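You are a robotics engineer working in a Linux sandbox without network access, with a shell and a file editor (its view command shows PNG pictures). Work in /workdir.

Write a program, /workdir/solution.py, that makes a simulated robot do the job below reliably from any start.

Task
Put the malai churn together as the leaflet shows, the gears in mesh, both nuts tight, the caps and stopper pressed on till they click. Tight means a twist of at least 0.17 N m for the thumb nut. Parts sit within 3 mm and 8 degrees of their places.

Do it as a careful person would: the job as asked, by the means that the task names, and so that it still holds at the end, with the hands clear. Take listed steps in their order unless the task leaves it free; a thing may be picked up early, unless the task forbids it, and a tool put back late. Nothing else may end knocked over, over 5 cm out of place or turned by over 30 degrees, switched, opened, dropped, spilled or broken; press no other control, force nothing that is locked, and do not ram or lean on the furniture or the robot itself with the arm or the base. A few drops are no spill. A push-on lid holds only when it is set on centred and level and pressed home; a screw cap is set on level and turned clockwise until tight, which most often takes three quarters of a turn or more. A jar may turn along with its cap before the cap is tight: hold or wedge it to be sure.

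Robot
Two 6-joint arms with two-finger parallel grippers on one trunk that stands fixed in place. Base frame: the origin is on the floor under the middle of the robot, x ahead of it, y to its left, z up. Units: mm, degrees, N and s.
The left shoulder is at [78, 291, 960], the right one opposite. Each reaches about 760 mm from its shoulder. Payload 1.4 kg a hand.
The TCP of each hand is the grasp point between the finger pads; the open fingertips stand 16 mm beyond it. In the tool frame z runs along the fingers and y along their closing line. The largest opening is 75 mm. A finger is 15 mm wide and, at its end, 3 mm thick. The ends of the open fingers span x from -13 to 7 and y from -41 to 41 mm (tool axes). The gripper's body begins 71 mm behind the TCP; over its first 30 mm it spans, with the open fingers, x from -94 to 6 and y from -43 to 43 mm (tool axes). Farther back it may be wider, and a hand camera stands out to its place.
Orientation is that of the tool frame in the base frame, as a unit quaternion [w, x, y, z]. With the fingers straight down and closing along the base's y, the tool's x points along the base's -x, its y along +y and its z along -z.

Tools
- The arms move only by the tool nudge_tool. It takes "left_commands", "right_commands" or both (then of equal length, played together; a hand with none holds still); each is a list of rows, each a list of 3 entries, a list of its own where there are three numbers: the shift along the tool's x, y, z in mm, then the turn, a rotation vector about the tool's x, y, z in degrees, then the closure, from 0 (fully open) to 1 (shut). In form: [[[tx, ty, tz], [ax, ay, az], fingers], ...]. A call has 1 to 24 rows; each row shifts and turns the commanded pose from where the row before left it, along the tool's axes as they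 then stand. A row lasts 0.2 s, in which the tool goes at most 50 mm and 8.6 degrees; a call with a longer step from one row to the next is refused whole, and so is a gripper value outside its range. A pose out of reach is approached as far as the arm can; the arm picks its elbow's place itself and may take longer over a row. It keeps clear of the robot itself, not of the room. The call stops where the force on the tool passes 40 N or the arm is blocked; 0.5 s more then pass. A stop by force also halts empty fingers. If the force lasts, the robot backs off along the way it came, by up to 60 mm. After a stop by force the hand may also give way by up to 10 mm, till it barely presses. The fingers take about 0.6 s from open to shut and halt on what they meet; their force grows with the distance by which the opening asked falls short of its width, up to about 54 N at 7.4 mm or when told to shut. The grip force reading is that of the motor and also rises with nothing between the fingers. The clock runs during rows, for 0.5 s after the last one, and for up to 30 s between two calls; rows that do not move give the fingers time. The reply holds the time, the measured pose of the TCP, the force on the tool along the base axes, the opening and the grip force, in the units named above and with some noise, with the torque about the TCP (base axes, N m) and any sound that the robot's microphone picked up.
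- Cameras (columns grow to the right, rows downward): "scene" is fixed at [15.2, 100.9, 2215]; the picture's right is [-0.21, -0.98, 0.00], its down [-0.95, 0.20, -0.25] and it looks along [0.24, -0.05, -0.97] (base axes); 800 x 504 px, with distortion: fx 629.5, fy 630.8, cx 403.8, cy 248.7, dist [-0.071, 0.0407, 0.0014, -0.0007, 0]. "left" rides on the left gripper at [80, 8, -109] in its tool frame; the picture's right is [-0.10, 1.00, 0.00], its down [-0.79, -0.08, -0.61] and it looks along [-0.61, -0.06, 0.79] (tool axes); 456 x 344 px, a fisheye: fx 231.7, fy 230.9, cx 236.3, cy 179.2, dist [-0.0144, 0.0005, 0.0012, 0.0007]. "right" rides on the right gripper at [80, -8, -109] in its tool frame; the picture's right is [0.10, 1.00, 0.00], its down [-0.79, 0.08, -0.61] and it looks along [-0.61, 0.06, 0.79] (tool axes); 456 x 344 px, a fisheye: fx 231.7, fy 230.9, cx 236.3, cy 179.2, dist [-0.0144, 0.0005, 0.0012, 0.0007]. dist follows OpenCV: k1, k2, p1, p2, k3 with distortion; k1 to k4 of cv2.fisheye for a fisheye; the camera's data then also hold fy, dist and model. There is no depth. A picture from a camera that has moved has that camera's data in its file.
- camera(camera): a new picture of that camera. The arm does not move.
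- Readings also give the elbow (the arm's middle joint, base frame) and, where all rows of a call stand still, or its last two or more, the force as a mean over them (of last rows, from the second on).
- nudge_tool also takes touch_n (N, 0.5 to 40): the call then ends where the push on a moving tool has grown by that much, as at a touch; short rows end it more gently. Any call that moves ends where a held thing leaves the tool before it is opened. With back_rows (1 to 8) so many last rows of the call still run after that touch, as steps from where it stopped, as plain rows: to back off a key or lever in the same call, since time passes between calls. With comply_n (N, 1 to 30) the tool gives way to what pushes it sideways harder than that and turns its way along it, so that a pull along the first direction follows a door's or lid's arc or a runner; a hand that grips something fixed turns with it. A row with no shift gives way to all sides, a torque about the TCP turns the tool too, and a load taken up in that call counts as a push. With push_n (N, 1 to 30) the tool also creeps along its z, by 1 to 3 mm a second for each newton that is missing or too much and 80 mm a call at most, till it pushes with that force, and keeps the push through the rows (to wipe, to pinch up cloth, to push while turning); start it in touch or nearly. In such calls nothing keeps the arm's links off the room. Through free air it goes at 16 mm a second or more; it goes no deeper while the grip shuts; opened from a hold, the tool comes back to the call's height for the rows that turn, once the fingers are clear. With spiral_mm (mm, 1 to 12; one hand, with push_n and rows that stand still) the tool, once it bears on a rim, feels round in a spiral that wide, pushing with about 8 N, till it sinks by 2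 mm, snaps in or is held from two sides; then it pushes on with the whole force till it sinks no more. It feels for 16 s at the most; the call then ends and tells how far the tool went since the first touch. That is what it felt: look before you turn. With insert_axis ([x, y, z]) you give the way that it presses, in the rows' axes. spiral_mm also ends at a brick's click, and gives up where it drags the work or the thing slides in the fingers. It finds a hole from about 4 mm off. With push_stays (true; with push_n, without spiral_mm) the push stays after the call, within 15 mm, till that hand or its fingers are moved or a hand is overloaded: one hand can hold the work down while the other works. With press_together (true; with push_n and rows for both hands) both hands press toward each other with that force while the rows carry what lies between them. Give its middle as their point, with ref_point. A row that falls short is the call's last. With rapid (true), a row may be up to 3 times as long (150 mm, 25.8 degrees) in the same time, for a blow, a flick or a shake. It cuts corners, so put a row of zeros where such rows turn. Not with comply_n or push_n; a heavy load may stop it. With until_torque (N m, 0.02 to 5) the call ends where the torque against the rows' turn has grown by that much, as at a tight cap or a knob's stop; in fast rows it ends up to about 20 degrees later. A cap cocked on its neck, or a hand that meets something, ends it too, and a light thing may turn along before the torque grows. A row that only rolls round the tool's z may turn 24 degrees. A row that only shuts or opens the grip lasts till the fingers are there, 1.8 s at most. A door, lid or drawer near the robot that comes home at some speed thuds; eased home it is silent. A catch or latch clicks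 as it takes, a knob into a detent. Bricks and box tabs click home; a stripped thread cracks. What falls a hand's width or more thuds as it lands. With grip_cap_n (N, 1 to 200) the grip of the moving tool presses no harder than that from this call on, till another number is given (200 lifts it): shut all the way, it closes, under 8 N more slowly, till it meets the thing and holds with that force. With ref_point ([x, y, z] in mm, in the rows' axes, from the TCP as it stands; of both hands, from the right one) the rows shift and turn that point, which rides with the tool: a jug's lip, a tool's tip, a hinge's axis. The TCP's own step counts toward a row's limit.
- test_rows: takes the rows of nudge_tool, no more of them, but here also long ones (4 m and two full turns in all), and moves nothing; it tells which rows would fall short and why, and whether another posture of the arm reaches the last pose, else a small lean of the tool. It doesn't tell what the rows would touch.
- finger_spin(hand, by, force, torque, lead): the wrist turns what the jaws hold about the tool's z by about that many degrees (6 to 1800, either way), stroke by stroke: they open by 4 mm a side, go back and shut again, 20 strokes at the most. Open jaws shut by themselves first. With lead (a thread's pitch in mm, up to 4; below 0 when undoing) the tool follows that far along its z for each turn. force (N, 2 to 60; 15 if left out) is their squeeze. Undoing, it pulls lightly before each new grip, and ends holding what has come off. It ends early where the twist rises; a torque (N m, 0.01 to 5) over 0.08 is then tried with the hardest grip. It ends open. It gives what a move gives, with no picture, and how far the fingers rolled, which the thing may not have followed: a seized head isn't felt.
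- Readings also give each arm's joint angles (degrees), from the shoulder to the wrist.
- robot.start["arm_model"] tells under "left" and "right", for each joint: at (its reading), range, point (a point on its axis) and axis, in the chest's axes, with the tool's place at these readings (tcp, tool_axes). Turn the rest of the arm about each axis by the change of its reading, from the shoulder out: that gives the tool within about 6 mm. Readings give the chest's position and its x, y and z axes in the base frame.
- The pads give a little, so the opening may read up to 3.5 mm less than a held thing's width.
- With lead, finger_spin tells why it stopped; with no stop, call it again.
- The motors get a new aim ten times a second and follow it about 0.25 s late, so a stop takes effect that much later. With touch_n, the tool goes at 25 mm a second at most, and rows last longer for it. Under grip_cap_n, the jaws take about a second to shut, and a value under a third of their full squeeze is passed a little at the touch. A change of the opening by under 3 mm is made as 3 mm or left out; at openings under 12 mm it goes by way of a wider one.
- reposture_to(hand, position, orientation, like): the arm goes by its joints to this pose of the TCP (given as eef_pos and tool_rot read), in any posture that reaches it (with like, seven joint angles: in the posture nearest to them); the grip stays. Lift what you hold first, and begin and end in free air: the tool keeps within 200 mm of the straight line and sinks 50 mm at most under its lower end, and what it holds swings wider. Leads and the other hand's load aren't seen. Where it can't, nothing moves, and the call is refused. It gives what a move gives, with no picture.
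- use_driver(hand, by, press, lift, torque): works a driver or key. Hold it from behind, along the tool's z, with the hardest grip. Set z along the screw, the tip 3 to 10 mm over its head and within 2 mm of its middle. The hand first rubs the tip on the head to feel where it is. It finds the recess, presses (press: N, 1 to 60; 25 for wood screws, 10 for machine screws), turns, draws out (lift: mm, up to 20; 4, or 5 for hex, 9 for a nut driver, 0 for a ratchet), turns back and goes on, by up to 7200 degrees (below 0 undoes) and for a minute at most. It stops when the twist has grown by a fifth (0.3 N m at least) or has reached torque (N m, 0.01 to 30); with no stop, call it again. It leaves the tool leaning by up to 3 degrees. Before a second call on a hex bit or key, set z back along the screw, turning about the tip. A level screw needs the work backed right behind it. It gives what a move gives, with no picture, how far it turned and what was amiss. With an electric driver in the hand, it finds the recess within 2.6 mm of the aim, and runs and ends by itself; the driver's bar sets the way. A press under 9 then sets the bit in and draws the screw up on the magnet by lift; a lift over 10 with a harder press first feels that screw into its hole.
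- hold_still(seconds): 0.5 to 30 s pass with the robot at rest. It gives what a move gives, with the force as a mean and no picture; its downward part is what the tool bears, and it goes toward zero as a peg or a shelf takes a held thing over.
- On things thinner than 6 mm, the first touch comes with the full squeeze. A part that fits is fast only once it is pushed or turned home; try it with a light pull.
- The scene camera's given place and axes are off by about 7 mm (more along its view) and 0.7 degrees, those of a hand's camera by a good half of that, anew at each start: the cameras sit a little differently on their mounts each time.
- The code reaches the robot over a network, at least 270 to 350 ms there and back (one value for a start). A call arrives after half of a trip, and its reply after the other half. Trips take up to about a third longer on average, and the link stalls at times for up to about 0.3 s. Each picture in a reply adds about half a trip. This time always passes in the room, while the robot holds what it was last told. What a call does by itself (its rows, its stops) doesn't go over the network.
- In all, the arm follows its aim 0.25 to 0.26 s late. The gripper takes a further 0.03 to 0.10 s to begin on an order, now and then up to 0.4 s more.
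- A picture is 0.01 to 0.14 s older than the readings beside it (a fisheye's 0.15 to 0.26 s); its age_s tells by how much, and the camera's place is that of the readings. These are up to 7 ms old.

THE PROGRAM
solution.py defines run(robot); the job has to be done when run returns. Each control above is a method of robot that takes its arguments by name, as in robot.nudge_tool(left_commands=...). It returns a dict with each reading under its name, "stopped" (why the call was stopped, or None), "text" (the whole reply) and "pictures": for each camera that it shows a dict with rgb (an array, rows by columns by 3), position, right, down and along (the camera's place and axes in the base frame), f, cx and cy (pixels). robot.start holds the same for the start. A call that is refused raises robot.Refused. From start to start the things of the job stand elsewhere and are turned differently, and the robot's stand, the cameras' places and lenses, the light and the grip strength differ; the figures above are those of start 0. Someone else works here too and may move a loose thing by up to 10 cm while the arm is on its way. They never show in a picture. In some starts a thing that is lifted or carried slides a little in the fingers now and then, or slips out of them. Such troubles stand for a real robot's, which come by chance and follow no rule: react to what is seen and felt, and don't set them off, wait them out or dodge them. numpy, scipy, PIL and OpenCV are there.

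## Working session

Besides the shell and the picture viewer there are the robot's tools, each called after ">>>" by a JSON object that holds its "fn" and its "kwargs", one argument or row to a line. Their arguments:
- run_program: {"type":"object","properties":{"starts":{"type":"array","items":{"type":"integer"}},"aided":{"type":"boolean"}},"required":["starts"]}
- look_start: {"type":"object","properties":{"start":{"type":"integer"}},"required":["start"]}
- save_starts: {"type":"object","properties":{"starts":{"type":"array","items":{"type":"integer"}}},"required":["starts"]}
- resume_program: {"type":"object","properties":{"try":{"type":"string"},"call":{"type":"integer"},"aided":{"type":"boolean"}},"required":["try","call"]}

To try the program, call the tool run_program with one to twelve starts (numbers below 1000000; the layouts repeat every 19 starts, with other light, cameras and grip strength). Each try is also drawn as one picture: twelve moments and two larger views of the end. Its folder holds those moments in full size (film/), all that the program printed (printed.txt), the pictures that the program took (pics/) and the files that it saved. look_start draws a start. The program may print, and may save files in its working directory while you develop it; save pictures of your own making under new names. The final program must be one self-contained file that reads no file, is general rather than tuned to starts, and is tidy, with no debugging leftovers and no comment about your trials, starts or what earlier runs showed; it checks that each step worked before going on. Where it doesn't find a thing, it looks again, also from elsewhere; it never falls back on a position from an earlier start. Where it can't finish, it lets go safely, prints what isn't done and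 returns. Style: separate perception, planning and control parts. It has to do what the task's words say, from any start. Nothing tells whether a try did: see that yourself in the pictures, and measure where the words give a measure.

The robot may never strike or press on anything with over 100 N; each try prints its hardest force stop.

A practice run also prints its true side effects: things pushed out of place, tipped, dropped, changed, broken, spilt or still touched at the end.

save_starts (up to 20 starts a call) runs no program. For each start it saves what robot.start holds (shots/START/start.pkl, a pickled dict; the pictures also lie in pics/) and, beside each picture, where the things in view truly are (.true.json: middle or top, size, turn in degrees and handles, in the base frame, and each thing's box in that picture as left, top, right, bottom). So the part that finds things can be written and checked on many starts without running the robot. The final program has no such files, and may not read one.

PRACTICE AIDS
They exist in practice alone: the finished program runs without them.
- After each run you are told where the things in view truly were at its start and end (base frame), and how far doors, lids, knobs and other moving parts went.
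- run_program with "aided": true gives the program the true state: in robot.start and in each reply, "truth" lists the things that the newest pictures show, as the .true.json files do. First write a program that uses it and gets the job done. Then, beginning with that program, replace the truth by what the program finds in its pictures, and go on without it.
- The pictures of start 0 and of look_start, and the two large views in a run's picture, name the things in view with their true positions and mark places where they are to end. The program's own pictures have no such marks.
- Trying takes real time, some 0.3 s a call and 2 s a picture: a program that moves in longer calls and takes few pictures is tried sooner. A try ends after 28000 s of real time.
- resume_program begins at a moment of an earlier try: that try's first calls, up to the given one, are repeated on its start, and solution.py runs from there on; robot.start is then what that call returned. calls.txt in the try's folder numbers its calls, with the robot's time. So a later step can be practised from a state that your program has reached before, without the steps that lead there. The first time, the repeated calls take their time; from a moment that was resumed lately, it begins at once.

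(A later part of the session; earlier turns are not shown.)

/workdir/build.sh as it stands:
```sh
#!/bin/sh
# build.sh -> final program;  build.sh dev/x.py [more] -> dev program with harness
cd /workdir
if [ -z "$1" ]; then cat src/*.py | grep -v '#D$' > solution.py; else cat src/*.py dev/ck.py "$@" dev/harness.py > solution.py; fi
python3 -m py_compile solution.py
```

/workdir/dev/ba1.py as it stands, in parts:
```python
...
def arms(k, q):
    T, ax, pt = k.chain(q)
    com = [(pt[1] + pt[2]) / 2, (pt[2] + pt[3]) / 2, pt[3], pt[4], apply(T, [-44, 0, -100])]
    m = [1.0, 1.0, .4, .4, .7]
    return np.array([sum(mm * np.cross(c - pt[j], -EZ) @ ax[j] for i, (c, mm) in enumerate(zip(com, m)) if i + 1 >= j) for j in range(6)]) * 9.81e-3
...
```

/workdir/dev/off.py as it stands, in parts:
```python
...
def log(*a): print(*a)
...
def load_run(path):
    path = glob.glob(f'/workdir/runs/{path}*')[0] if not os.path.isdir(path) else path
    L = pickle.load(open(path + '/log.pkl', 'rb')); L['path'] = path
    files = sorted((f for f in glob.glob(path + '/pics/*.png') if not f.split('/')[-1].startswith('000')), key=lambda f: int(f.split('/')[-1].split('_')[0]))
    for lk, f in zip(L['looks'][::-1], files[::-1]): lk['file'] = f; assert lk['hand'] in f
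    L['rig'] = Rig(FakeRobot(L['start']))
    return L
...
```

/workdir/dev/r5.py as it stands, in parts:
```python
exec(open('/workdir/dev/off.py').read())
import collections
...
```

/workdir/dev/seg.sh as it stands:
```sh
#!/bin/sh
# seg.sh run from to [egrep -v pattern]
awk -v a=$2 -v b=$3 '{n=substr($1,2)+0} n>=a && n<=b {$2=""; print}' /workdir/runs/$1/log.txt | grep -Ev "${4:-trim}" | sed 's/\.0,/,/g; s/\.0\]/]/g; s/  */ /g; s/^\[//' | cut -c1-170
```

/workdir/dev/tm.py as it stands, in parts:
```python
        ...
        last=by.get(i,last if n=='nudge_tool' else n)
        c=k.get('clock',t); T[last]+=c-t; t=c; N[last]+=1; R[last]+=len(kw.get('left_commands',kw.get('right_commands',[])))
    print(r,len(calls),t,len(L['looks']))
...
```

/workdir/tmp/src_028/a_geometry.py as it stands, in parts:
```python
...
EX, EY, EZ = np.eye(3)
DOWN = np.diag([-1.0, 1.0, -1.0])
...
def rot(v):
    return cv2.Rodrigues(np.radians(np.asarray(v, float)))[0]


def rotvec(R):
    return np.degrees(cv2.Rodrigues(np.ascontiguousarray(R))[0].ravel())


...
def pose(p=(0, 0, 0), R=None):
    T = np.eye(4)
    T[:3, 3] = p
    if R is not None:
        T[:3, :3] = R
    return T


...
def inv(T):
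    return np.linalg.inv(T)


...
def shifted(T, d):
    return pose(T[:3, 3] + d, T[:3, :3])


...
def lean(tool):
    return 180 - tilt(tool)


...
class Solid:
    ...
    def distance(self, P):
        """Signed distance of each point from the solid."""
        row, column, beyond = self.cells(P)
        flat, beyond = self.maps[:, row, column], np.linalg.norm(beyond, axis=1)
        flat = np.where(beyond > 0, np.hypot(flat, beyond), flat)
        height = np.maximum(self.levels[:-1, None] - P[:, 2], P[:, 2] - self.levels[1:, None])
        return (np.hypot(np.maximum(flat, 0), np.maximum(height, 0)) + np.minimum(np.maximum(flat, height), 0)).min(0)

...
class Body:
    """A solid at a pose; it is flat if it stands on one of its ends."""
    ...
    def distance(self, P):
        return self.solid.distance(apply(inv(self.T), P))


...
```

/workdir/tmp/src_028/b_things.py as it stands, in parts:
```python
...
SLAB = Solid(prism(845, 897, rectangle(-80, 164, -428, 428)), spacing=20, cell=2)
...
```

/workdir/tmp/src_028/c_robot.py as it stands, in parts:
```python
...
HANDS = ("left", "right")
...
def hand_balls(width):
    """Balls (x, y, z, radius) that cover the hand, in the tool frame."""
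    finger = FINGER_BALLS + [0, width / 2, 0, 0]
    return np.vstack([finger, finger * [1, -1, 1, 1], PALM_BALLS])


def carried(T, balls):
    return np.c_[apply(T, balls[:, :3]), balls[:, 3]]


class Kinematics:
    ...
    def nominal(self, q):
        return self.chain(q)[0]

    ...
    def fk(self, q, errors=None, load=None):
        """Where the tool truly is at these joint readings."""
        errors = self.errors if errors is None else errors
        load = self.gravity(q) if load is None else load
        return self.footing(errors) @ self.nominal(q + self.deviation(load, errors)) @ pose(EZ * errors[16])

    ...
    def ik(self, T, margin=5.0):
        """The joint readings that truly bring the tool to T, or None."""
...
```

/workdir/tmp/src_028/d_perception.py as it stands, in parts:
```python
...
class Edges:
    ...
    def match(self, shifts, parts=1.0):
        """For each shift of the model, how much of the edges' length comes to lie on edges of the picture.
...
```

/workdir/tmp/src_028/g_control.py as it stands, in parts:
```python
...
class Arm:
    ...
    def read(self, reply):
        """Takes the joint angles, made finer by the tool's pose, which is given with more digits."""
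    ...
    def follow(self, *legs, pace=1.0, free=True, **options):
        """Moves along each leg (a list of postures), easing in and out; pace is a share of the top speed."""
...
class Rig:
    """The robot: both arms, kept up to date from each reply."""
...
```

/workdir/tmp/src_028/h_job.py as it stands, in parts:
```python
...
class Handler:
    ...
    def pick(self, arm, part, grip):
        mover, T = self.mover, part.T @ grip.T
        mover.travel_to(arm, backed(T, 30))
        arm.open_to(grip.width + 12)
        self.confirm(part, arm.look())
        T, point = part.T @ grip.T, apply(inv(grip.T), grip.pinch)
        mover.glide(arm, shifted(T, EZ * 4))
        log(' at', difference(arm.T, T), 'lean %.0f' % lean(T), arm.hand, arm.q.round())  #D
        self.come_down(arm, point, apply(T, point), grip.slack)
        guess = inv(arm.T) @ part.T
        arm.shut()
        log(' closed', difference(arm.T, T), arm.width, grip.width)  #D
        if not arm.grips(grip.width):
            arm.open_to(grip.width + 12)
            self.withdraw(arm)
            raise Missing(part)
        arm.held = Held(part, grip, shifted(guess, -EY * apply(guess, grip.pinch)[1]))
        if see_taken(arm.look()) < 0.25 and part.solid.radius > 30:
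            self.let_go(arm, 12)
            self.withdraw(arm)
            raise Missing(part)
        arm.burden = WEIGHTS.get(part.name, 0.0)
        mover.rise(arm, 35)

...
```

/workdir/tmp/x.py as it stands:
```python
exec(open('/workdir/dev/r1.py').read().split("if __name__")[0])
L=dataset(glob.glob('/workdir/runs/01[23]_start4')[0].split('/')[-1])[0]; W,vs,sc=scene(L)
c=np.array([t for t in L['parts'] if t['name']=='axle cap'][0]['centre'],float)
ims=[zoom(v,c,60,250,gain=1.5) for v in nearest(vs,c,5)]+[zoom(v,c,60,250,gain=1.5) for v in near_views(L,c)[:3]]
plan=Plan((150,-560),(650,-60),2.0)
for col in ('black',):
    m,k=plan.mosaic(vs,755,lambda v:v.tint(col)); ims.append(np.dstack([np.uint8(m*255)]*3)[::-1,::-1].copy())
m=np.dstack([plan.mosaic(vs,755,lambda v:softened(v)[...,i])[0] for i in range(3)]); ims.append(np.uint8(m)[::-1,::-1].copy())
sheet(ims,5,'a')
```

```bash
cd /workdir; dev/seg.sh 028_start17 925 940 "xxxx" | cut -c1-260 | tail -25; echo ------; grep -n "=====\|RESTAGE\|TROUBLE" runs/028_start24/log.txt | cut -c1-140 | sed -n 1,40p; grep -c RESTAGE runs/028_start24/log.txt
```

```text
927 pot 0.64 [-0.65 -0.61 -0.41 -0.14 0.19 0.07] [288.37 47.64 739.76]
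927 lid [ 0. -0. 85.49 -0. 0.01 0.04]
927 spindle yaw -152.3 top [ 0.33 -0.08] [0. 0.] t 1 err [-1.6 -1.1 -0.1]
927 CHECK gear 1 0.73 0.72 [ 0.14 -0.15] [-0.26 0.01 1.15 -0.42 1.02 -0.48] TRUE [290, 49, 848] yaw 126 tilt 0 err [-1.6 -1. 0.1]
927 PLACED gear TRUE [290, 49, 848] yaw 126 tilt 0 err [-1.6 -1. 0.1]
927 ===== spindle cap ck_927 rss 298 wall 2386
927 RESTAGE spindle cap tilt 0 -> 5 score 4.6 [ 360.49 -120.43 750.69] cost 7.4 graze 0.5
932 confirm spindle cap borne 0.63 alike 0.83 [-2.29 -1.7 0. -0.01 0.04 0. ] TRUE [167, -162, 747] yaw -100 tilt 0 err [-2.9 -0.8 0.5]
933 SHORT angles: [42.7, 39.4, 0, 113.7, 59.3, 73.3, -34.8]
934 regained [-0.08 -0.07 0.18 -0.24 0.01 0. ]
934 TROUBLE the right arm fell short: out of reach ck_934 rss 298
934 RESTAGE spindle cap tilt 0 -> 10 score 5.5 [ 360.63 -121.14 751.37] cost 7.4 graze 0.5
935 SHORT angles: [42.6, 39.3, 0, 113.6, 59.2, 73.3, -34.8]
936 regained [-0.04 0. 0. -0.03 -0.03 0. ]
936 TROUBLE the right arm fell short: out of reach ck_936 rss 298
936 RESTAGE spindle cap tilt 0 -> 0 score 3.6 [ 360. -120. 750.] cost 8.4 graze 0.5
937 SHORT angles: [42.4, 39.3, 0, 113.4, 59.2, 73.4, -34.8]
938 regained [-0. 0.03 -0.02 0.02 -0.07 -0.05]
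938 TROUBLE the right arm fell short: out of reach ck_938 rss 298
938 RESTAGE spindle cap tilt 0 -> 5 score 5.1 [ 360.49 -120.43 750.69] cost 8.4 graze 0.5
------
31:[174 47s] ===== spindle ck_174 rss 291 wall 463
67:[221 49s] ===== paddle ck_221 rss 291 wall 539
103:[253 50s] ===== spacer ck_253 rss 291 wall 593
133:[281 52s] ===== paddle ck_281 rss 291 wall 631
187:[369 56s] ===== lid ck_369 rss 328 wall 752
262:[425 58s] ===== ring ck_425 rss 328 wall 819
296:[455 59s] ===== bush ck_455 rss 328 wall 877
297:[455 62s] RESTAGE bush tilt 88 -> 90 score 13.5 [ 383.46 -146.92  761.8 ] cost 1.0 graze 0.0
309:[482 65s] RESTAGE bush tilt 91 -> 20 score 9.5 [ 375.53 -153.03  752.72] cost 0.0 graze 0.0
435:[593 71s] ===== stopper ck_593 rss 328 wall 1146
480:[624 73s] ===== nut ck_624 rss 328 wall 1218
628:[788 79s] ===== nut ck_788 rss 328 wall 1828
2
```

```bash
cd /workdir; dev/seg.sh 028_start24 790 1130 "trim|regained| pot | lid |spindle yaw|wring" | cut -c1-200 | head -60; dev/seg.sh 028_start24 1 147 "trim|regained" | grep -i "nut\|axle"
```

```text
794 CHECK nut 3 0.08 0.08 [-0.21 -0. ] [-3.07 -3.21 1.52 -2.48 1.48 -0. ] TRUE [262, 44, 838] yaw -22 tilt 0 err [109.5 -97. 6.7]
838 examine nut [ 558.63 -315.46] 0.39 ('nut', 'tilt 92', False, 'TRUE [559, -315, 752] yaw -91 tilt 90 err [0.2 0.1 0.4]') [155, 155, 155]
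845 examine nut [356.83 -70.02] 0.18 ('axle cap', 'tilt 0', True, 'TRUE [365, -222, 757] yaw -72 tilt 0 err [ 1.9 148.7 -9.4]') [221, 221, 181]
853 examine nut [496.02 693.69] 0.11 ('axle cap', 'tilt 0', True, 'TRUE [365, -222, 757] yaw -72 tilt 0 err [130.7 917.1 -9.5]') [155, 154, 155]
861 examine nut [321.66 -74.3 ] 0.08 ('nut', 'tilt 0', True, 'TRUE [262, 44, 838] yaw -22 tilt 0 err [ 60.9 -118.4 -90.4]') [281, 222, 222]
867 examine nut [ 565. -320.] 0.41 ('nut', 'tilt 91', False, 'TRUE [559, -315, 752] yaw -91 tilt 90 err [0.2 0.3 0.3]') [155, 155, 155]
873 examine nut [ 545. -330.] 0.46 ('nut', 'tilt 91', False, 'TRUE [559, -315, 752] yaw -91 tilt 90 err [ 0.1 -0.1 0.4]') [153, 154, 155]
879 examine nut [ 545. -367.5] 0.14 ('nut', 'tilt 116', False, 'TRUE [559, -315, 752] yaw -91 tilt 90 err [ -9.5 -33.5 6.9]') [155, 154, 155]
888 examine nut [ 262.5 -267.5] 0.14 ('axle cap', 'tilt 85', False, 'TRUE [365, -222, 757] yaw -72 tilt 0 err [-92.6 -47.5 2.6]') [154, 182, 154]
903 examine nut [385. 695.] 0.15 ('axle cap', 'tilt 180', True, 'TRUE [365, -222, 757] yaw -72 tilt 0 err [ 22.2 915.2 -9.4]') [154, 154, 154]
909 examine nut [287.58 351.33] 0.21 ('axle cap', 'tilt 180', True, 'TRUE [365, -222, 757] yaw -72 tilt 0 err [-81.5 583.5 -9.5]') [154, 182, 155]
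923 examine nut [492.5 695. ] 0.09 ('axle cap', 'tilt 0', True, 'TRUE [365, -222, 757] yaw -72 tilt 0 err [132. 910.7 -9.4]') [153, 155, 155]
931 examine nut [605.57 145.53] 0.21 ('nut', 'tilt 43', False, 'TRUE [262, 44, 838] yaw -22 tilt 0 err [362.8 119.3 -87.9]') [177, 154, 154]
947 examine nut [377.41 -95.36] 0.12 ('axle cap', 'tilt 0', True, 'TRUE [365, -222, 757] yaw -72 tilt 0 err [ 0.7 142.5 -9.4]') [181, 221, 182]
953 examine nut [380.07 -91.14] 0.16 ('axle cap', 'tilt 0', True, 'TRUE [365, -222, 757] yaw -72 tilt 0 err [ 2.4 146.9 -9.5]') [181, 181, 182]
969 examine nut [ 395. -115.] 0.17 ('axle cap', 'tilt 45', False, 'TRUE [365, -222, 757] yaw -72 tilt 0 err [ 39.3 107.2 -0.1]') [182, 154, 155]
975 examine nut [398.58 -81.18] 0.04 ('axle cap', 'tilt 0', True, 'TRUE [365, -222, 757] yaw -72 tilt 0 err [ 42.7 142.5 -9.4]') [154, 182, 181]
987 examine nut [ 565.5 -315.82] 0.40 ('nut', 'tilt 91', False, 'TRUE [559, -315, 752] yaw -91 tilt 90 err [0.2 0.2 0.1]') [155, 155, 155]
995 examine nut [352.6 -82.34] 0.10 ('axle cap', 'tilt 0', True, 'TRUE [365, -222, 757] yaw -72 tilt 0 err [ 4.5 147. -9.4]') [181, 222, 221]
1009 examine nut [ 243.63 -272.91] 0.12 ('nut', 'tilt 91', False, 'TRUE [559, -315, 752] yaw -91 tilt 90 err [-304.7 34.7 -0.1]') [154, 181, 155]
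1016 examine nut [346.84 -65.27] 0.16 ('axle cap', 'tilt 92', False, 'TRUE [365, -222, 757] yaw -72 tilt 0 err [ -3.5 175.5 -8.3]') [221, 222, 282]
1028 examine nut [ 559.56 -315.64] 0.40 ('nut', 'tilt 91', False, 'TRUE [559, -315, 752] yaw -91 tilt 90 err [0.6 0.3 0.1]') [154, 153, 154]
1034 examine nut [363.84 -94.68] 0.07 ('nut', 'tilt 0', True, 'TRUE [262, 44, 838] yaw -22 tilt 0 err [ 110.7 -147.7 -90.4]') [181, 221, 222]
1048 examine nut [371.65 -78.49] 0.21 ('axle cap', 'tilt 82', False, 'TRUE [365, -222, 757] yaw -72 tilt 0 err [ -5.3 146.8 -8.4]') [182, 222, 181]
1056 examine nut [550.32 189.02] 0.08 ('nut', 'tilt 0', True, 'TRUE [262, 44, 838] yaw -22 tilt 0 err [291.9 153.5 -90.4]') [154, 154, 154]
1064 CHECK nut 3 0.08 0.07 [-0.24 0. ] [ 1.9 -3.48 1.9 -2.38 1.25 -0.01] TRUE [262, 44, 838] yaw -22 tilt 0 err [109.5 -97. 6.7]
1108 examine nut [ 558.91 -315.74] 0.38 ('nut', 'tilt 92', False, 'TRUE [559, -315, 752] yaw -91 tilt 90 err [-0. -0.1 0.4]') [155, 154, 154]
1115 examine nut [354.7 -69.42] 0.20 ('axle cap', 'tilt 0', True, 'TRUE [365, -222, 757] yaw -72 tilt 0 err [ -0.2 155.1 -9.4]') [220, 221, 181]
1123 examine nut [496.56 694.36] 0.11 ('axle cap', 'tilt 0', True, 'TRUE [365, -222, 757] yaw -72 tilt 0 err [130.1 917.3 -9.4]') [154, 154, 154]
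1129 examine nut [328.7 691.5] 0.15 ('axle cap', 'tilt 0', True, 'TRUE [365, -222, 757] yaw -72 tilt 0 err [-31.6 925.5 -9.4]') [153, 154, 154]
129 examine nut [ 446.13 -334.19] 0.64 ('nut', 'tilt 0', True, 'TRUE [445, -332, 757] yaw -75 tilt 0 err [-0.1 -0.8 0.8]') [154, 153, 154]
136 examine nut [ 558.19 -315.4 ] 0.34 ('axle cap', 'tilt 64', False, 'TRUE [365, -222, 757] yaw -72 tilt 0 err [187.2 -88.8 -2.7]') [155, 154, 154]
142 examine nut [ 364.16 -222.91] 0.61 ('axle cap', 'tilt 0', True, 'TRUE [365, -222, 757] yaw -72 tilt 0 err [0.4 0. 0.6]') [154, 154, 155]
142 examine nut [ 810.37 -232.1 ] 0.00 None []
```

```bash
cd /workdir; cat dev/off.py | head -70; cat > tmp/q1.py <<'EOF'
import pickle, numpy as np
for r, cs in (('028_start17', range(928, 939)), ('028_start36', range(1108, 1123))):
    L = pickle.load(open(f'runs/{r}/log.pkl','rb'))
    for c in cs:
        if c-1 < len(L['calls']):
            name, kw, k = L['calls'][c-1]
            t = k.get('text','')
            if 'out of reach' in t: print(r, c, name, len(kw.get('right_commands',[])), [l for l in t.split('\n') if 'reach' in l or 'fell' in l or 'row' in l], k['right_eef_pos'])
EOF
python3 tmp/q1.py
```

```text
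"""offline loader: exec src, give fake arms and views from a logged run"""
import glob, pickle, sys, os, time, json
def log(*a): print(*a)
def truth(p): return ''
def ck(j): return ''
for f in sorted(glob.glob('/workdir/src/*.py')): exec(compile(open(f).read(), f, 'exec'))
exec(open('/workdir/dev/ck.py').read())
np.set_printoptions(precision=2, suppress=True, linewidth=190)
class FakeRobot:
    def __init__(s, start): s.start = start
def load_run(path):
    path = glob.glob(f'/workdir/runs/{path}*')[0] if not os.path.isdir(path) else path
    L = pickle.load(open(path + '/log.pkl', 'rb')); L['path'] = path
    files = sorted((f for f in glob.glob(path + '/pics/*.png') if not f.split('/')[-1].startswith('000')), key=lambda f: int(f.split('/')[-1].split('_')[0]))
    for lk, f in zip(L['looks'][::-1], files[::-1]): lk['file'] = f; assert lk['hand'] in f
    L['rig'] = Rig(FakeRobot(L['start']))
    return L
def view_of(L, lk, keep=False):
    arm = L['rig'].arms[HANDS.index(lk['hand'])]
    pic = dict(L['calls'][lk['call'] - 1][2]['pictures'][lk['hand']])
    pic['rgb'] = cv2.imread(lk['file'])[..., ::-1].copy()
    arm.q, arm.width = lk['q'], lk['width']
    arm.mount = lk['mount']
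    if not keep and len(lk['errors']) == 17: arm.kin.errors = lk['errors']
    v = View(pic, arm, lk['strangers']); v.tag, v.call, v.rgb = lk['tag'], lk['call'], pic['rgb']
    return v
def sheet(ims, cols, name, scale=1):
    h = max(i.shape[0] for i in ims); w = max(i.shape[1] for i in ims)
    rows = -(-len(ims) // cols); S = np.zeros((rows * h, cols * w, 3), np.uint8)
    for k, i in enumerate(ims): S[k // cols * h:k // cols * h + i.shape[0], k % cols * w:k % cols * w + i.shape[1]] = i
    if scale != 1: S = cv2.resize(S, None, fx=scale, fy=scale, interpolation=cv2.INTER_AREA if scale < 1 else cv2.INTER_CUBIC)
    cv2.imwrite('/workdir/tmp/' + name + '.png', S[..., ::-1])
def zoom(v, centre, half, size=300, bodies=(), others=(), text=None, gain=1.0, extra=()):
    """crop round a 3d point; half in mm"""
    c = v.project(np.array(centre, float)); hp = half * v.focal[0] / np.linalg.norm(centre - v.T[:3, 3]); k = size / 2 / hp
    M = np.array([[k, 0, size / 2 - k * c[0]], [0, k, size / 2 - k * c[1]]])
    im = cv2.warpAffine(v.rgb, M, (size, size), flags=cv2.INTER_CUBIC)
    if gain != 1: im = (255 * (im / 255.) ** (1 / gain)).astype(np.uint8)
    for b in bodies:
        e = edges_of(b, v, [o for o in others if o is not b])
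        if e is not None:
            for p in e.uv * k + M[:, 2]: cv2.circle(im, tuple(np.rint(p * 16).astype(int).tolist()), 10, (0, 255, 0), -1, cv2.LINE_AA, 4)
    for P, col in extra:
        for p in v.project(np.atleast_2d(P)) * k + M[:, 2]: cv2.circle(im, tuple(np.rint(p * 16).astype(int).tolist()), 14, col, -1, cv2.LINE_AA, 4)
    if text: cv2.putText(im, text, (3, 13), cv2.FONT_HERSHEY_SIMPLEX, .42, (255, 0, 255), 1, cv2.LINE_AA)
    return im
def truth_of(L):
    T={}
    for r in [L['start']]+[c[2] for c in L['calls']]:
        seen={}
        for t in r.get('truth') or []: seen.setdefault(t['name'],[]).append(t)
        for k,v in seen.items(): T.setdefault(k,v)
    return T
def overlay(v, bodies, k=2):
    im = cv2.resize(v.rgb, None, fx=k, fy=k, interpolation=cv2.INTER_CUBIC)
    for b in bodies:
        e = edges_of(b, v, [o for o in bodies if o is not b])
        if e is not None:
            for p in (e.uv + .5) * k - .5: cv2.circle(im, tuple(np.rint(p * 16).astype(int).tolist()), 12, (255, 0, 255), -1, cv2.LINE_AA, 4)
    return im
def dataset(pattern='01[23]_*', recal=False):
    out=[]
    for path in sorted(glob.glob('/workdir/runs/'+pattern)):
        L=load_run(path); arms=L['rig'].arms
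        al=[view_of(L,lk) for lk in L['looks'] if lk['tag']!='mount']; vs=[v for v in al if v.tag=='survey']
        if recal or not os.path.exists(path+'/cal.pkl'):
            boards=[find_board([v for v in vs if v.arm is arm],side)[1] for arm,side in zip(arms,(1,-1))]
            for views,rs in ((vs,(25,18,12,8,5,3,3,2,2)),(al,(5,3,3,2,2,2))):
                for v in al: v.locate()
                calibrate(arms,views,boards,boards,rs)
```

```bash
cd /workdir; ls runs/028_start17/pics | tail -3; ls runs/028_start17/film; dev/seg.sh 028_start36 1100 1125 "trim" | cut -c1-200 | tail -16; dev/seg.sh 028_start36 470 600 "trim|regained|^[0-9]* (pot|lid|spindle|held|hover|dip) " | cut -c1-200 | head -40
```

```text
992_right.png
997_right.json
997_right.png
00_0s.png
01_50s.png
02_107s.png
03_184s.png
04_306s.png
05_476s.png
06_657s.png
07_857s.png
08_1063s.png
09_1314s.png
10_1617s.png
11_1951s.png
1109 ===== spindle cap ck_1109 rss 360 wall 2732
1109 RESTAGE spindle cap tilt 0 -> 5 score 5.0 [ 360.36 -120.54 750.69] cost 7.4 graze 0.5
1112 confirm spindle cap borne 0.57 alike 0.86 [-2.5 -0.37 0. 0.04 -0.03 0. ] TRUE [167, -162, 747] yaw -100 tilt 0 err [-3. -0.3 0.5]
1113 SHORT angles: [36.9, 30.6, 0, 124, 50, 69.1, -37.1]
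1114 regained [-0.14 0.03 -0.09 -0.02 -0.09 -0.07]
1114 TROUBLE the right arm fell short: out of reach ck_1114 rss 360
1114 RESTAGE spindle cap tilt 0 -> 5 score 5.9 [ 360.49 -120.43 750.69] cost 7.4 graze 0.5
1118 confirm spindle cap borne 0.42 alike 0.87 [-0.03 -0.05 0.06 0.03 0.03 0. ] TRUE [167, -162, 747] yaw -100 tilt 0 err [-3. -0.4 0.5]
1119 SHORT angles: [40.3, 38.4, 0, 115.4, 57.7, 71.9, -31.7]
1120 regained [-0.07 0.01 -0.09 0.04 -0.06 -0.08]
1120 TROUBLE the right arm fell short: out of reach ck_1120 rss 360
1120 RESTAGE spindle cap tilt 0 -> 5 score 5.5 [ 360.1 -120.65 750.69] cost 8.4 graze 0.5
1121 SHORT angles: [40.1, 38.3, 0, 115.2, 57.7, 71.8, -31.8]
1122 regained [ 0. -0. -0.02 -0. -0. 0. ]
1122 TROUBLE the right arm fell short: out of reach ck_1122 rss 360
1122 RESTAGE spindle cap tilt 0 -> 5 score 5.0 [ 360.33 -120.57 750.69] cost 9.8 graze 0.5
477 examine bush [307.2 -13.41] 0.29 ('bush', 'tilt 59', False, 'TRUE [298, -166, 757] yaw 61 tilt 0 err [ 14. 145.9 -2.7]') [282, 219, 220]
480 examine bush [ 143.66 -165.28] 0.27 ('bush', 'tilt 0', True, 'TRUE [298, -166, 757] yaw 61 tilt 0 err [-145.2 -8.7 -10.1]') [220]
480 examine bush [ 141.79 -282.61] 0.00 None []
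486 examine bush [266.11 -5.75] 0.38 ('bush', 'tilt 126', False, 'TRUE [298, -166, 757] yaw 61 tilt 0 err [-21.4 174.4 -3.8]') [219, 220, 219]
486 TROUBLE there is no way to take the bush to its place ck_486 rss 343
499 examine bush [ 301.79 -171.91] 0.56 ('bush', 'tilt 0', True, 'TRUE [298, -166, 757] yaw 61 tilt 0 err [-0.9 0.6 -0. ]') [154, 154, 153]
499 MOUNT right score 20.2 lean 0
502 confirm bush borne 0.41 alike 0.64 [-0.02 -0.64 0.09 0.03 -0.06 -0. ] TRUE [298, -166, 757] yaw 61 tilt 0 err [-0.9 -0. 0. ]
503 at [-0.86 -0.62 3.92 -0.01 0.23 0.13] lean 0 right [ 26. 27. 121. 33. 86. 7.]
507 closed [-0.06 0.57 0.55 0.01 0.05 0.26] 22.7 23.6
508 taken 0.43 [-0.17 0.09 0.01 0.08 -0.34 -0. ] off grip [ 0.05 0.07 0.56 0.16 -0.38 0.2 ] TRUE [298, -166, 757] yaw 61 tilt 0 err [-1.1 0.6 0. ]
511 held 0.38 [ 0.12 0.12 -0.36 0.09 0.78 0. ] TRUE [293, 52, 903] yaw 127 tilt 1 err [-2.9 -0.2 1.4]
511 pot 0.51 [-1.12 -0.98 -0.95 0.09 -0.05 0.26] [287.02 49.86 739.38]
511 lid [-0.02 0.03 85.47 -0.02 0.07 -0.04]
511 spindle yaw -155.3 top [ 1.05 -0.01] [1. 0.] t 0 err [-3.4 0.7 -0.5]
514 held 0.30 [-0. -0.19 -0.03 -0.09 0.12 0. ] TRUE [289, 50, 874] yaw 128 tilt 0 err [-1.5 -0.2 0.7]
514 pot 0.53 [ 0.99 0.68 0.16 0.14 -0.1 -0.02] [288.09 50.45 739.51]
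514 lid [-0.02 0.02 85.47 -0.01 0.05 -0.02]
514 spindle yaw -155.1 top [1.56 0.16] [2. 0.] t 0 err [-2.3 1.3 -0.4]
514 hover gap 1.9 miss [2.24 0.84] turn [ 0.34 -0.49 -0.16]
517 held 0.28 [-0. 0.01 -0.02 -0.01 0.05 -0. ] TRUE [292, 51, 874] yaw 128 tilt 0 err [-2. -0.5 0.7]
517 pot 0.54 [-0.15 -0.33 -0.02 -0.06 0.02 -0.02] [287.99 50.05 739.45]
517 lid [-0.02 0.09 85.48 0.01 0.05 0.02]
517 spindle yaw -155.6 top [1.17 0.08] [1. 0.] t 0 err [-2.6 0.9 -0.4]
517 hover gap 1.9 miss [-0.94 -0.23] turn [ 0.34 0.39 -0.24]
518 dip to 7.0 of 5.0 [-2.2 -2.6 1.8]
521 held 0.21 [-0.2 0.18 0.3 0.05 -1.69 -0. ] TRUE [289, 50, 841] yaw 128 tilt 1 err [-2. 0.4 1. ]
521 pot 0.54 [ 0.2 0.22 0.2 0.07 -0.02 -0.12] [288.17 50.12 739.64]
521 lid [-0.02 0.03 85.48 0. 0.05 0. ]
521 spindle yaw -155.9 top [1.03 1.35] [1. 1.] t 1 err [-1.5 0.6 -0.2]
521 hover gap 3.9 miss [1.59 0.36] turn [-1.63 -0.24 -0.3 ]
529 held 0.28 [ 0.04 -0.06 0.46 -0.02 0.26 0. ] TRUE [291, 51, 842] yaw 128 tilt 1 err [-0.3 -1.2 0.2]
529 pot 0.54 [ 1.64 -0.34 0.05 0.1 -0.2 -0.18] [289.83 49.69 739.68]
529 lid [-0.06 0.07 85.5 0.03 0.04 0.01]
529 spindle yaw -156.1 top [1.04 1.21] [1. 1.] t 0 err [-1.1 -0. -0.2]
529 hover gap 4.1 miss [-0.87 0.41] turn [-1.29 0.26 -0.3 ]
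531 held 0.26 [ 0.01 0.06 -0.05 -0.02 -0.05 -0. ] TRUE [290, 51, 842] yaw 128 tilt 1 err [-0.2 -0.8 0.1]
531 pot 0.54 [-0.42 -0.27 0.13 -0.03 0.23 -0.03] [289.4 49.26 739.81]
531 lid [-0.04 0.06 85.5 0.04 0.03 0.01]
531 spindle yaw -156.1 top [0.71 1.37] [1. 1.] t 1 err [-0.5 -0.3 -0. ]
```

```bash
cd /workdir; cat > tmp/q1.py <<'EOF'
import pickle, numpy as np
L = pickle.load(open('runs/028_start17/log.pkl','rb'))
for c in range(929, 939):
    name, kw, k = L['calls'][c-1]
    print(c, name, k['stopped'], k.get('right_eef_pos'), k.get('right_joint angles'), k.get('right_width'), k.get('right_ft_force'), [x for x in k if not x.startswith('left') and not x.startswith('right')])
    if name == 'reposture_to': print(k.get('text'))
EOF
python3 tmp/q1.py | cut -c1-400 | head -50; sed -n '930,938p' runs/028_start17/calls.txt | cut -c1-400; grep -rn "out of reach" runs/*/log.txt | grep -v TROUBLE | head
```

```text
929 nudge_tool None [200.0, -137.1, 841.1] [42.9, 34.9, 0.0, 105.8, 71.6, 73.3, -34.3] 26.1 [1.2, -1.0, 2.7] ['stopped', 'clock', 'chest position', 'chest axes', 'truth', 'pictures']
930 nudge_tool None [187.0, -151.6, 790.6] [42.5, 39.3, 0.0, 113.3, 59.7, 73.4, -34.8] 26.1 [0.8, 1.5, 3.0] ['stopped', 'clock', 'chest position', 'chest axes', 'truth', 'pictures']
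931 nudge_tool None [187.2, -151.9, 790.4] [42.4, 39.4, 0.0, 113.3, 59.7, 73.4, -34.8] 30.0 [-0.3, 0.8, 2.4] ['stopped', 'clock', 'chest position', 'chest axes', 'truth', 'pictures']
932 camera None None None None None ['stopped', 'taken', 'truth', 'pictures']
933 nudge_tool None [185.5, -152.0, 789.2] [42.7, 39.4, 0.0, 113.7, 59.3, 73.3, -34.8] 30.0 [1.2, 1.0, 2.6] ['stopped', 'clock', 'chest position', 'chest axes', 'truth', 'pictures']
934 reposture_to None [185.6, -152.3, 788.7] [42.6, 39.3, 0.0, 113.9, 59.1, 73.3, -34.8] 30.0 [-2.7, -2.3, 0.4] ['stopped', 'text', 'clock', 'chest position', 'chest axes', 'truth', 'pictures']
clock: 1860.2
left_eef_pos: [251.0, 339.3, 997.9]
left_tool_rot: [-0.017, -0.084, 0.996, 0.009]
left_ft_force: [0.9, 0.8, 0.0]
left_wrist_torque: [0.01, 0.02, -0.01]
left_width: 18.0
left_finger_force: 0.0
left_joint angles: [-10.4, -5.5, 0.0, 106.1, 81.3, 91.2, -0.7]
left_elbow: [55.0, 299.0, 1223.1]
right_eef_pos: [185.6, -152.3, 788.7]
right_tool_rot: [-0.284, -0.563, 0.767, 0.12]
right_ft_force: [-2.7, -2.3, 0.4]
right_wrist_torque: [0.05, -0.03, -0.01]
right_width: 30.0
right_finger_force: 0.0
right_joint angles: [42.6, 39.3, 0.0, 113.9, 59.1, 73.3, -34.8]
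right_elbow: [198.1, -172.8, 1164.1]
chest position: [-0.0, -0.0, 959.8]
chest axes: [[1.0, 0.0, 0.0], [0.0, 1.0, 0.0], [0.0, 0.0, 1.0]]
935 nudge_tool None [186.5, -151.4, 789.0] [42.6, 39.3, 0.0, 113.6, 59.2, 73.3, -34.8] 30.0 [0.8, 0.6, -0.6] ['stopped', 'clock', 'chest position', 'chest axes', 'truth', 'pictures']
936 reposture_to None [186.6, -151.4, 788.9] [42.6, 39.3, 0.0, 113.6, 59.2, 73.3, -34.8] 30.0 [-2.7, -1.0, 0.0] ['stopped', 'text', 'clock', 'chest position', 'chest axes', 'truth', 'pictures']
clock: 1888.8
left_eef_pos: [251.0, 339.3, 997.9]
left_tool_rot: [-0.017, -0.084, 0.996, 0.009]
left_ft_force: [-0.6, 0.2, 0.0]
left_wrist_torque: [-0.03, 0.02, -0.01]
left_width: 18.0
left_finger_force: 0.0
left_joint angles: [-10.4, -5.5, 0.0, 106.1, 81.3, 91.2, -0.7]
left_elbow: [55.0, 299.0, 1223.1]
right_eef_pos: [186.6, -151.4, 788.9]
right_tool_rot: [-0.282, -0.563, 0.767, 0.121]
right_ft_force: [-2.7, -1.0, 0.0]
right_wrist_torque: [0.02, 0.0, 0.03]
right_width: 30.0
right_finger_force: 0.1
right_joint angles: [42.6, 39.3, 0.0, 113.6, 59.2, 73.3, -34.8]
right_elbow: [198.1, -172.8, 1164.1]
chest position: [-0.0, -0.0, 959.8]
chest axes: [[1.0, 0.0, 0.0], [0.0, 1.0, 0.0], [0.0, 0.0, 1.0]]
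937 nudge_tool None [188.1, -151.2, 789.2] [42.4, 39.3, 0.0, 113.4, 59.2, 73.4, -34.8] 30.0 [2.8, 2.0, -1.6] ['stopped', 'clock', 'chest position', 'chest axes', 'truth', 'pictures']
938 reposture_to None [188.0, -151.1, 789.1] [42.4, 39.3, 0.0, 113.4, 59.3, 73.3, -34.8] 30.0 [-2.2, -0.3, -0.3] ['stopped', 'text', 'clock', 'chest position', 'chest axes', 'truth', 'pictures']
clock: 1917.9
left_eef_pos: [251.0, 339.3, 997.9]
930 1856.3 s nudge_tool
931 1857.5 s nudge_tool
932 1857.9 s camera
933 1859.1 s nudge_tool
934 1860.2 s reposture_to
935 1887.7 s nudge_tool
936 1888.8 s reposture_to
937 1916.9 s nudge_tool
938 1917.9 s reposture_to
runs/020_start7/log.txt:184:    raise Trouble(f"the {self.hand} arm fell short: {reply['stopped'] or 'out of reach'}")
runs/021_start7/log.txt:83:    raise Trouble(f"the {self.hand} arm fell short: {reply['stopped'] or 'out of reach'}")
runs/027_start18/log.txt:138:left hand out of reach, approached as far as the arm can: row 1 (row 1: the arm would meet the robot's body; short by 4.0 mm and 0.0 degrees)
runs/028_start17/log.txt:780:right hand out of reach, approached as far as the arm can: row 1 (row 1: the arm would meet the robot's body; short by 5.0 mm and 0.0 degrees)
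runs/028_start17/log.txt:787:right hand out of reach, approached as far as the arm can: row 1 (row 1: the arm would meet the robot's body; short by 8.0 mm and 1.0 degrees)
runs/028_start17/log.txt:794:right hand out of reach, approached as far as the arm can: row 1 (row 1: the arm would meet the robot's body; short by 9.0 mm and 2.0 degrees)
runs/028_start36/log.txt:826:right hand out of reach, approached as far as the arm can: row 1 (row 1: the arm would meet the robot's body; short by 7.0 mm and 1.0 degrees)
runs/028_start36/log.txt:834:right hand out of reach, approached as far as the arm can: row 1 (row 1: the arm would meet the robot's body; short by 6.0 mm and 1.0 degrees)
runs/028_start36/log.txt:841:right hand out of reach, approached as far as the arm can: row 1 (row 1: the arm would meet the robot's body; short by 11.0 mm and 2.0 degrees)
runs/028_start42/log.txt:433:right hand out of reach, approached as far as the arm can: row 1 (row 1: the arm can't take that pose from this posture; short by 0.0 mm and 3.0 degrees)
```

View /workdir/runs/028_start17/film/11_1951s.png

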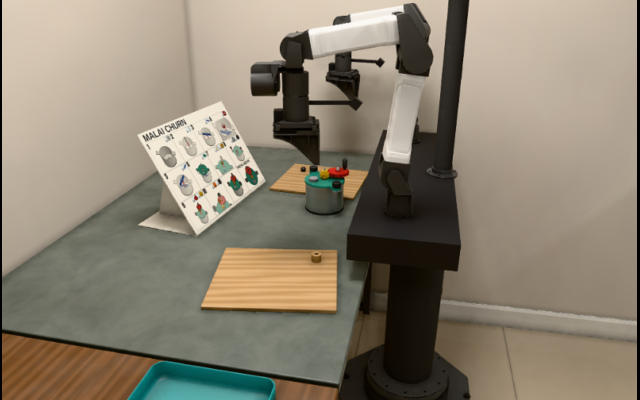

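```bash
cd /workdir; ls dev; cat > tmp/q2.py <<'EOF'
exec(open('/workdir/dev/off.py').read())
for r, cs in (('028_start17', (933, 935, 937)), ('028_start36', (1113, 1119, 1121)), ('027_start18', None)):
    L = load_run(r)
    if cs is None:
        import re
        txt = open(L['path'] + '/log.txt').read().split('\n')
        i = next(i for i, l in enumerate(txt) if 'SHORT' in l); cs = [int(re.match(r'\[(\d+)', txt[i]).group(1))]
    for c in cs:
        name, kw, k = L['calls'][c - 1]
        hand = 'left' if 'left_commands' in kw else 'right'
        arm = L['rig'].arms[HANDS.index(hand)]
        lk = [l for l in L['looks'] if l['hand'] == hand and l['call'] <= c][-1]
        arm.kin.errors = lk['errors']
        s = [s for s in L['sends'] if s['call'] < c][-1]
        arm.read(k)
        slab = Body('slab', SLAB, pose())
        for label, T in (('true', arm.kin.fk(arm.reading)), ('nominal', arm.kin.nominal(arm.reading)), ('aim0', arm.kin.nominal(s['aim0'])), ('aim1', arm.kin.nominal(s['aims'][0]))):
            out = []
            for w in (arm.width, 75):
                hb = hand_balls(w); b = carried(T, hb); d = slab.distance(b[:, :3]) - b[:, 3]; i = d.argmin()
                out.append('w%d gap %.1f at %s' % (w, d[i], hb[i].round()))
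            print(r, c, label, T[:3, 3].round(1), 'lean %.0f' % lean(T), out, 'x', T[:3,0].round(2), 'y', T[:3,1].round(2))
EOF
python3 tmp/q2.py | cut -c1-250; grep -n "test_rows" -r dev/*.py runs/*/calls.txt | cut -d: -f1 | uniq -c
```

```text
a2.py
a4.py
a5.py
a6.py
b1.py
b2.py
ba0.py
ba1.py
base0.py
c1.py
ck.py
common.py
ctl0.py
ed.py
edge.py
fin.py
h1.py
h2.py
h3.py
h4.py
harness.py
kin.py
m1.py
m2.py
mkw.py
names.py
none.py
off.py
p1.py
p2.py
p3.py
p4.py
p5.py
p6.py
p7.py
p8.py
p9.py
q1.py
q2.py
r1.py
r2.py
r3.py
r4.py
r5.py
r6.py
replay.py
s1.py
s2.py
s3.py
s4.py
s5.py
s6.py
seg.sh
shapes.py
sum.py
t1.py
t2.py
t3.py
t4.py
t5.py
t6.py
tm.py
u1.py
u2.py
u3.py
u4.py
u5.py
u6.py
util.py
v1.py
v2.py
w1.py
028_start17 933 true [ 186.6 -154.   785.2] lean 33 ['w30 gap 11.1 at [ -4.  28. -51.  12.]', 'w75 gap -6.8 at [ -4.  51. -51.  12.]'] x [-0.22 -0.92  0.34] y [-0.83  0.36  0.43]
028_start17 933 nominal [ 185.5 -152.   789.2] lean 36 ['w30 gap 12.7 at [ -4.  28. -51.  12.]', 'w75 gap -5.5 at [ -2.  49. -40.  10.]'] x [-0.2  -0.93  0.3 ] y [-0.79  0.34  0.5 ]
028_start17 933 aim0 [ 186.7 -156.   783. ] lean 36 ['w30 gap 15.4 at [ -4.  28. -51.  12.]', 'w75 gap -2.9 at [ -4.  51. -51.  12.]'] x [-0.2  -0.93  0.3 ] y [-0.79  0.34  0.51]
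028_start17 933 aim1 [ 177.4 -151.8  780.9] lean 37 ['w30 gap 8.5 at [ -4.  28. -51.  12.]', 'w75 gap -7.7 at [ -4.  51. -51.  12.]'] x [-0.21 -0.93  0.31] y [-0.78  0.35  0.51]
028_start17 935 true [ 187.6 -153.3  785. ] lean 33 ['w30 gap 11.9 at [ -4.  28. -51.  12.]', 'w75 gap -6.3 at [ -4.  51. -51.  12.]'] x [-0.22 -0.92  0.34] y [-0.83  0.36  0.43]
028_start17 935 nominal [ 186.5 -151.4  789. ] lean 36 ['w30 gap 13.6 at [ -4.  28. -51.  12.]', 'w75 gap -5.1 at [ -2.  49. -40.  10.]'] x [-0.21 -0.93  0.3 ] y [-0.8   0.34  0.5 ]
028_start17 935 aim0 [ 187.  -150.9  789.7] lean 36 ['w30 gap 13.7 at [ -2.  26. -40.  10.]', 'w75 gap -4.9 at [ -2.  49. -40.  10.]'] x [-0.2  -0.93  0.3 ] y [-0.8   0.33  0.5 ]
028_start17 935 aim1 [ 185.4 -154.9  799.2] lean 36 ['w30 gap 9.4 at [ -2.  26. -40.  10.]', 'w75 gap -5.9 at [ -1.  46. -31.   8.]'] x [-0.21 -0.92  0.32] y [-0.8   0.35  0.49]
028_start17 937 true [ 189.2 -153.1  785.2] lean 33 ['w30 gap 13.3 at [ -4.  28. -51.  12.]', 'w75 gap -5.2 at [ -4.  51. -51.  12.]'] x [-0.22 -0.92  0.33] y [-0.83  0.36  0.43]
028_start17 937 nominal [ 188.1 -151.2  789.2] lean 36 ['w30 gap 14.8 at [ -2.  26. -40.  10.]', 'w75 gap -4.3 at [ -2.  49. -40.  10.]'] x [-0.21 -0.93  0.3 ] y [-0.8   0.34  0.5 ]
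028_start17 937 aim0 [ 188.  -150.3  789.6] lean 36 ['w30 gap 14.5 at [ -2.  26. -40.  10.]', 'w75 gap -4.4 at [ -2.  49. -40.  10.]'] x [-0.21 -0.93  0.29] y [-0.8   0.33  0.5 ]
028_start17 937 aim1 [ 184.8 -160.8  799.7] lean 36 ['w30 gap 9.2 at [ -2.  26. -40.  10.]', 'w75 gap -5.9 at [ -1.  46. -31.   8.]'] x [-0.22 -0.92  0.33] y [-0.79  0.37  0.49]
028_start36 1113 true [ 185.8 -165.5  785.8] lean 29 ['w30 gap 8.0 at [ -4.  29. -51.  12.]', 'w75 gap -7.6 at [ -4.  51. -51.  12.]'] x [-0.32 -0.93  0.17] y [-0.82  0.36  0.45]
028_start36 1113 nominal [ 185.  -163.   789.3] lean 32 ['w30 gap 9.7 at [ -2.  26. -40.  10.]', 'w75 gap -6.1 at [ -4.  51. -51.  12.]'] x [-0.31 -0.94  0.14] y [-0.79  0.34  0.51]
028_start36 1113 aim0 [ 187.4 -166.2  785. ] lean 32 ['w30 gap 12.6 at [ -4.  29. -51.  12.]', 'w75 gap -5.1 at [ -2.  49. -40.  10.]'] x [-0.31 -0.94  0.14] y [-0.79  0.34  0.51]
028_start36 1113 aim1 [ 176.7 -160.   782.3] lean 33 ['w30 gap 4.3 at [ -4.  29. -51.  12.]', 'w75 gap -9.7 at [ -4.  51. -51.  12.]'] x [-0.32 -0.94  0.14] y [-0.78  0.35  0.53]
028_start36 1119 true [ 185.9 -156.9  784.8] lean 33 ['w30 gap 12.1 at [ -4.  29. -51.  12.]', 'w75 gap -5.3 at [ -4.  51. -51.  12.]'] x [-0.31 -0.89  0.34] y [-0.79  0.44  0.43]
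028_start36 1119 nominal [ 185.1 -154.9  788.9] lean 36 ['w30 gap 13.6 at [ -2.  26. -40.  10.]', 'w75 gap -4.6 at [ -2.  49. -40.  10.]'] x [-0.3  -0.91  0.3 ] y [-0.76  0.42  0.5 ]
028_start36 1119 aim0 [ 186.6 -160.6  783.6] lean 36 ['w30 gap 16.3 at [ -4.  29. -51.  12.]', 'w75 gap -1.4 at [ -2.  49. -40.  10.]'] x [-0.29 -0.9   0.31] y [-0.76  0.42  0.5 ]
028_start36 1119 aim1 [ 177.1 -153.7  781.5] lean 37 ['w30 gap 9.3 at [ -4.  29. -51.  12.]', 'w75 gap -7.3 at [ -4.  51. -51.  12.]'] x [-0.3  -0.9   0.32] y [-0.75  0.43  0.51]
028_start36 1121 true [ 187.1 -156.5  785.2] lean 33 ['w30 gap 13.1 at [ -4.  29. -51.  12.]', 'w75 gap -4.4 at [ -4.  51. -51.  12.]'] x [-0.31 -0.89  0.33] y [-0.79  0.44  0.43]
028_start36 1121 nominal [ 186.3 -154.5  789.3] lean 36 ['w30 gap 14.4 at [ -2.  26. -40.  10.]', 'w75 gap -3.8 at [ -2.  49. -40.  10.]'] x [-0.3  -0.91  0.3 ] y [-0.76  0.42  0.5 ]
028_start36 1121 aim0 [ 186.7 -153.5  789.8] lean 35 ['w30 gap 14.4 at [ -2.  26. -40.  10.]', 'w75 gap -3.6 at [ -2.  49. -40.  10.]'] x [-0.3  -0.91  0.3 ] y [-0.76  0.41  0.5 ]
028_start36 1121 aim1 [ 184.4 -162.7  799.4] lean 36 ['w30 gap 10.1 at [ -2.  26. -40.  10.]', 'w75 gap -5.9 at [ -1.  46. -31.   8.]'] x [-0.31 -0.89  0.33] y [-0.76  0.44  0.49]
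027_start18 275 true [166.7 166.9 774.2] lean 35 ['w0 gap -0.1 at [ -8.  30. -88.  20.]', 'w75 gap -9.9 at [ -5.  52. -64.  13.]'] x [-0.3  -0.83  0.46] y [-0.81  0.48  0.33]
027_start18 275 nominal [162.8 166.2 774. ] lean 34 ['w0 gap -3.4 at [ -8.  30. -88.  20.]', 'w75 gap -9.2 at [ -5.  52. -64.  13.]'] x [-0.33 -0.82  0.46] y [-0.8   0.5   0.32]
027_start18 275 aim0 [160.  167.3 768.4] lean 35 ['w0 gap -4.8 at [ -8.  30. -88.  20.]', 'w75 gap -4.8 at [ -8.  30. -88.  20.]'] x [-0.33 -0.82  0.46] y [-0.79  0.51  0.34]
027_start18 275 aim1 [160.3 166.1 771.5] lean 35 ['w0 gap -4.6 at [ -8.  30. -88.  20.]', 'w75 gap -7.1 at [ -5.  52. -64.  13.]'] x [-0.33 -0.82  0.47] y [-0.8   0.5   0.33]
      1 dev/p1.py
      1 runs/003_start4/calls.txt
```

```bash
cd /workdir; grep -n "test_rows" -B3 -A6 dev/p1.py | head -40; cat > dev/x1.py <<'EOF'
def run(robot):
    rig = Rig(robot); rng = np.random.default_rng(1); out = []
    for arm in rig.arms: arm.follow([arm.home])
    for arm in rig.arms:
        side = 1 if arm.hand == 'left' else -1
        n = 0
        for trial in range(4000):
            R = rot(EZ * rng.uniform(-180, 180)); a = rng.uniform(0, 55); d = rng.uniform(-70, 70)
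            R = rot(rot(EZ * d) @ EY * a) @ R @ DOWN
            p = np.array([300, side * rng.uniform(-200, 200), rng.uniform(745, 800)])
            A = pose(p, R)
            save = arm.kin.errors; arm.kin.errors = 0 * save
            qs = [arm.kin.ik(shifted(A, -EX * k), 4.0) for k in (0, 60, 120, 170)]
            arm.kin.errors = save
            if any(q is None for q in qs): continue
            H = arm.kin.nominal(arm.aim); M = shifted(A, EZ * 200); B = shifted(A, -EX * 170)
            rows = []
            for U, V in ((H, M), (M, A), (A, B)):
                step = inv(U) @ V; rows.append([step[:3, 3].tolist(), rotvec(step[:3, :3]).tolist(), 0.0 if n % 2 else 0.7])
            try: r = robot.test_rows(**{arm.hand + '_commands': rows})
            except robot.Refused as e: log('refused', e); continue
            out.append((arm.hand, A, rows[0][2], r['text'])); n += 1
            if n <= 3: log(r['text'])
            if n == 350: break
    pickle.dump(out, open('probe.pkl', 'wb'))
EOF
./build.sh dev/x1.py
```

```text
13-            print(r['clock'], r['left_eef_pos'], r['left_tool_rot'], r['left_ft_force'], list(r['pictures']), r['_dt'])
14-        r = b.call('camera', camera='left'); print(r['text'], r.keys(), r['_dt']); print(r.get('truth'))
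15-        r = b.call('hold_still', seconds=0.5); print(r['text'], r.keys(), r['_dt'])
16:        r = b.call('test_rows', left_commands=[[[0, 0, 500], [0, 0, 0], 0]]); print(r['text'], r.keys(), r['_dt'])
17-        # the leaflet
18-        for y in (60, -30):
19-            for z, x in ((930, 480), (880, 470)):
20-                r = b.move('right', [x, y - 60, z], rv([0, -40, 0]) @ DOWN)
21-                print(r['right_eef_pos'], r['stopped'])
22-                b.call('camera', camera='right')
```

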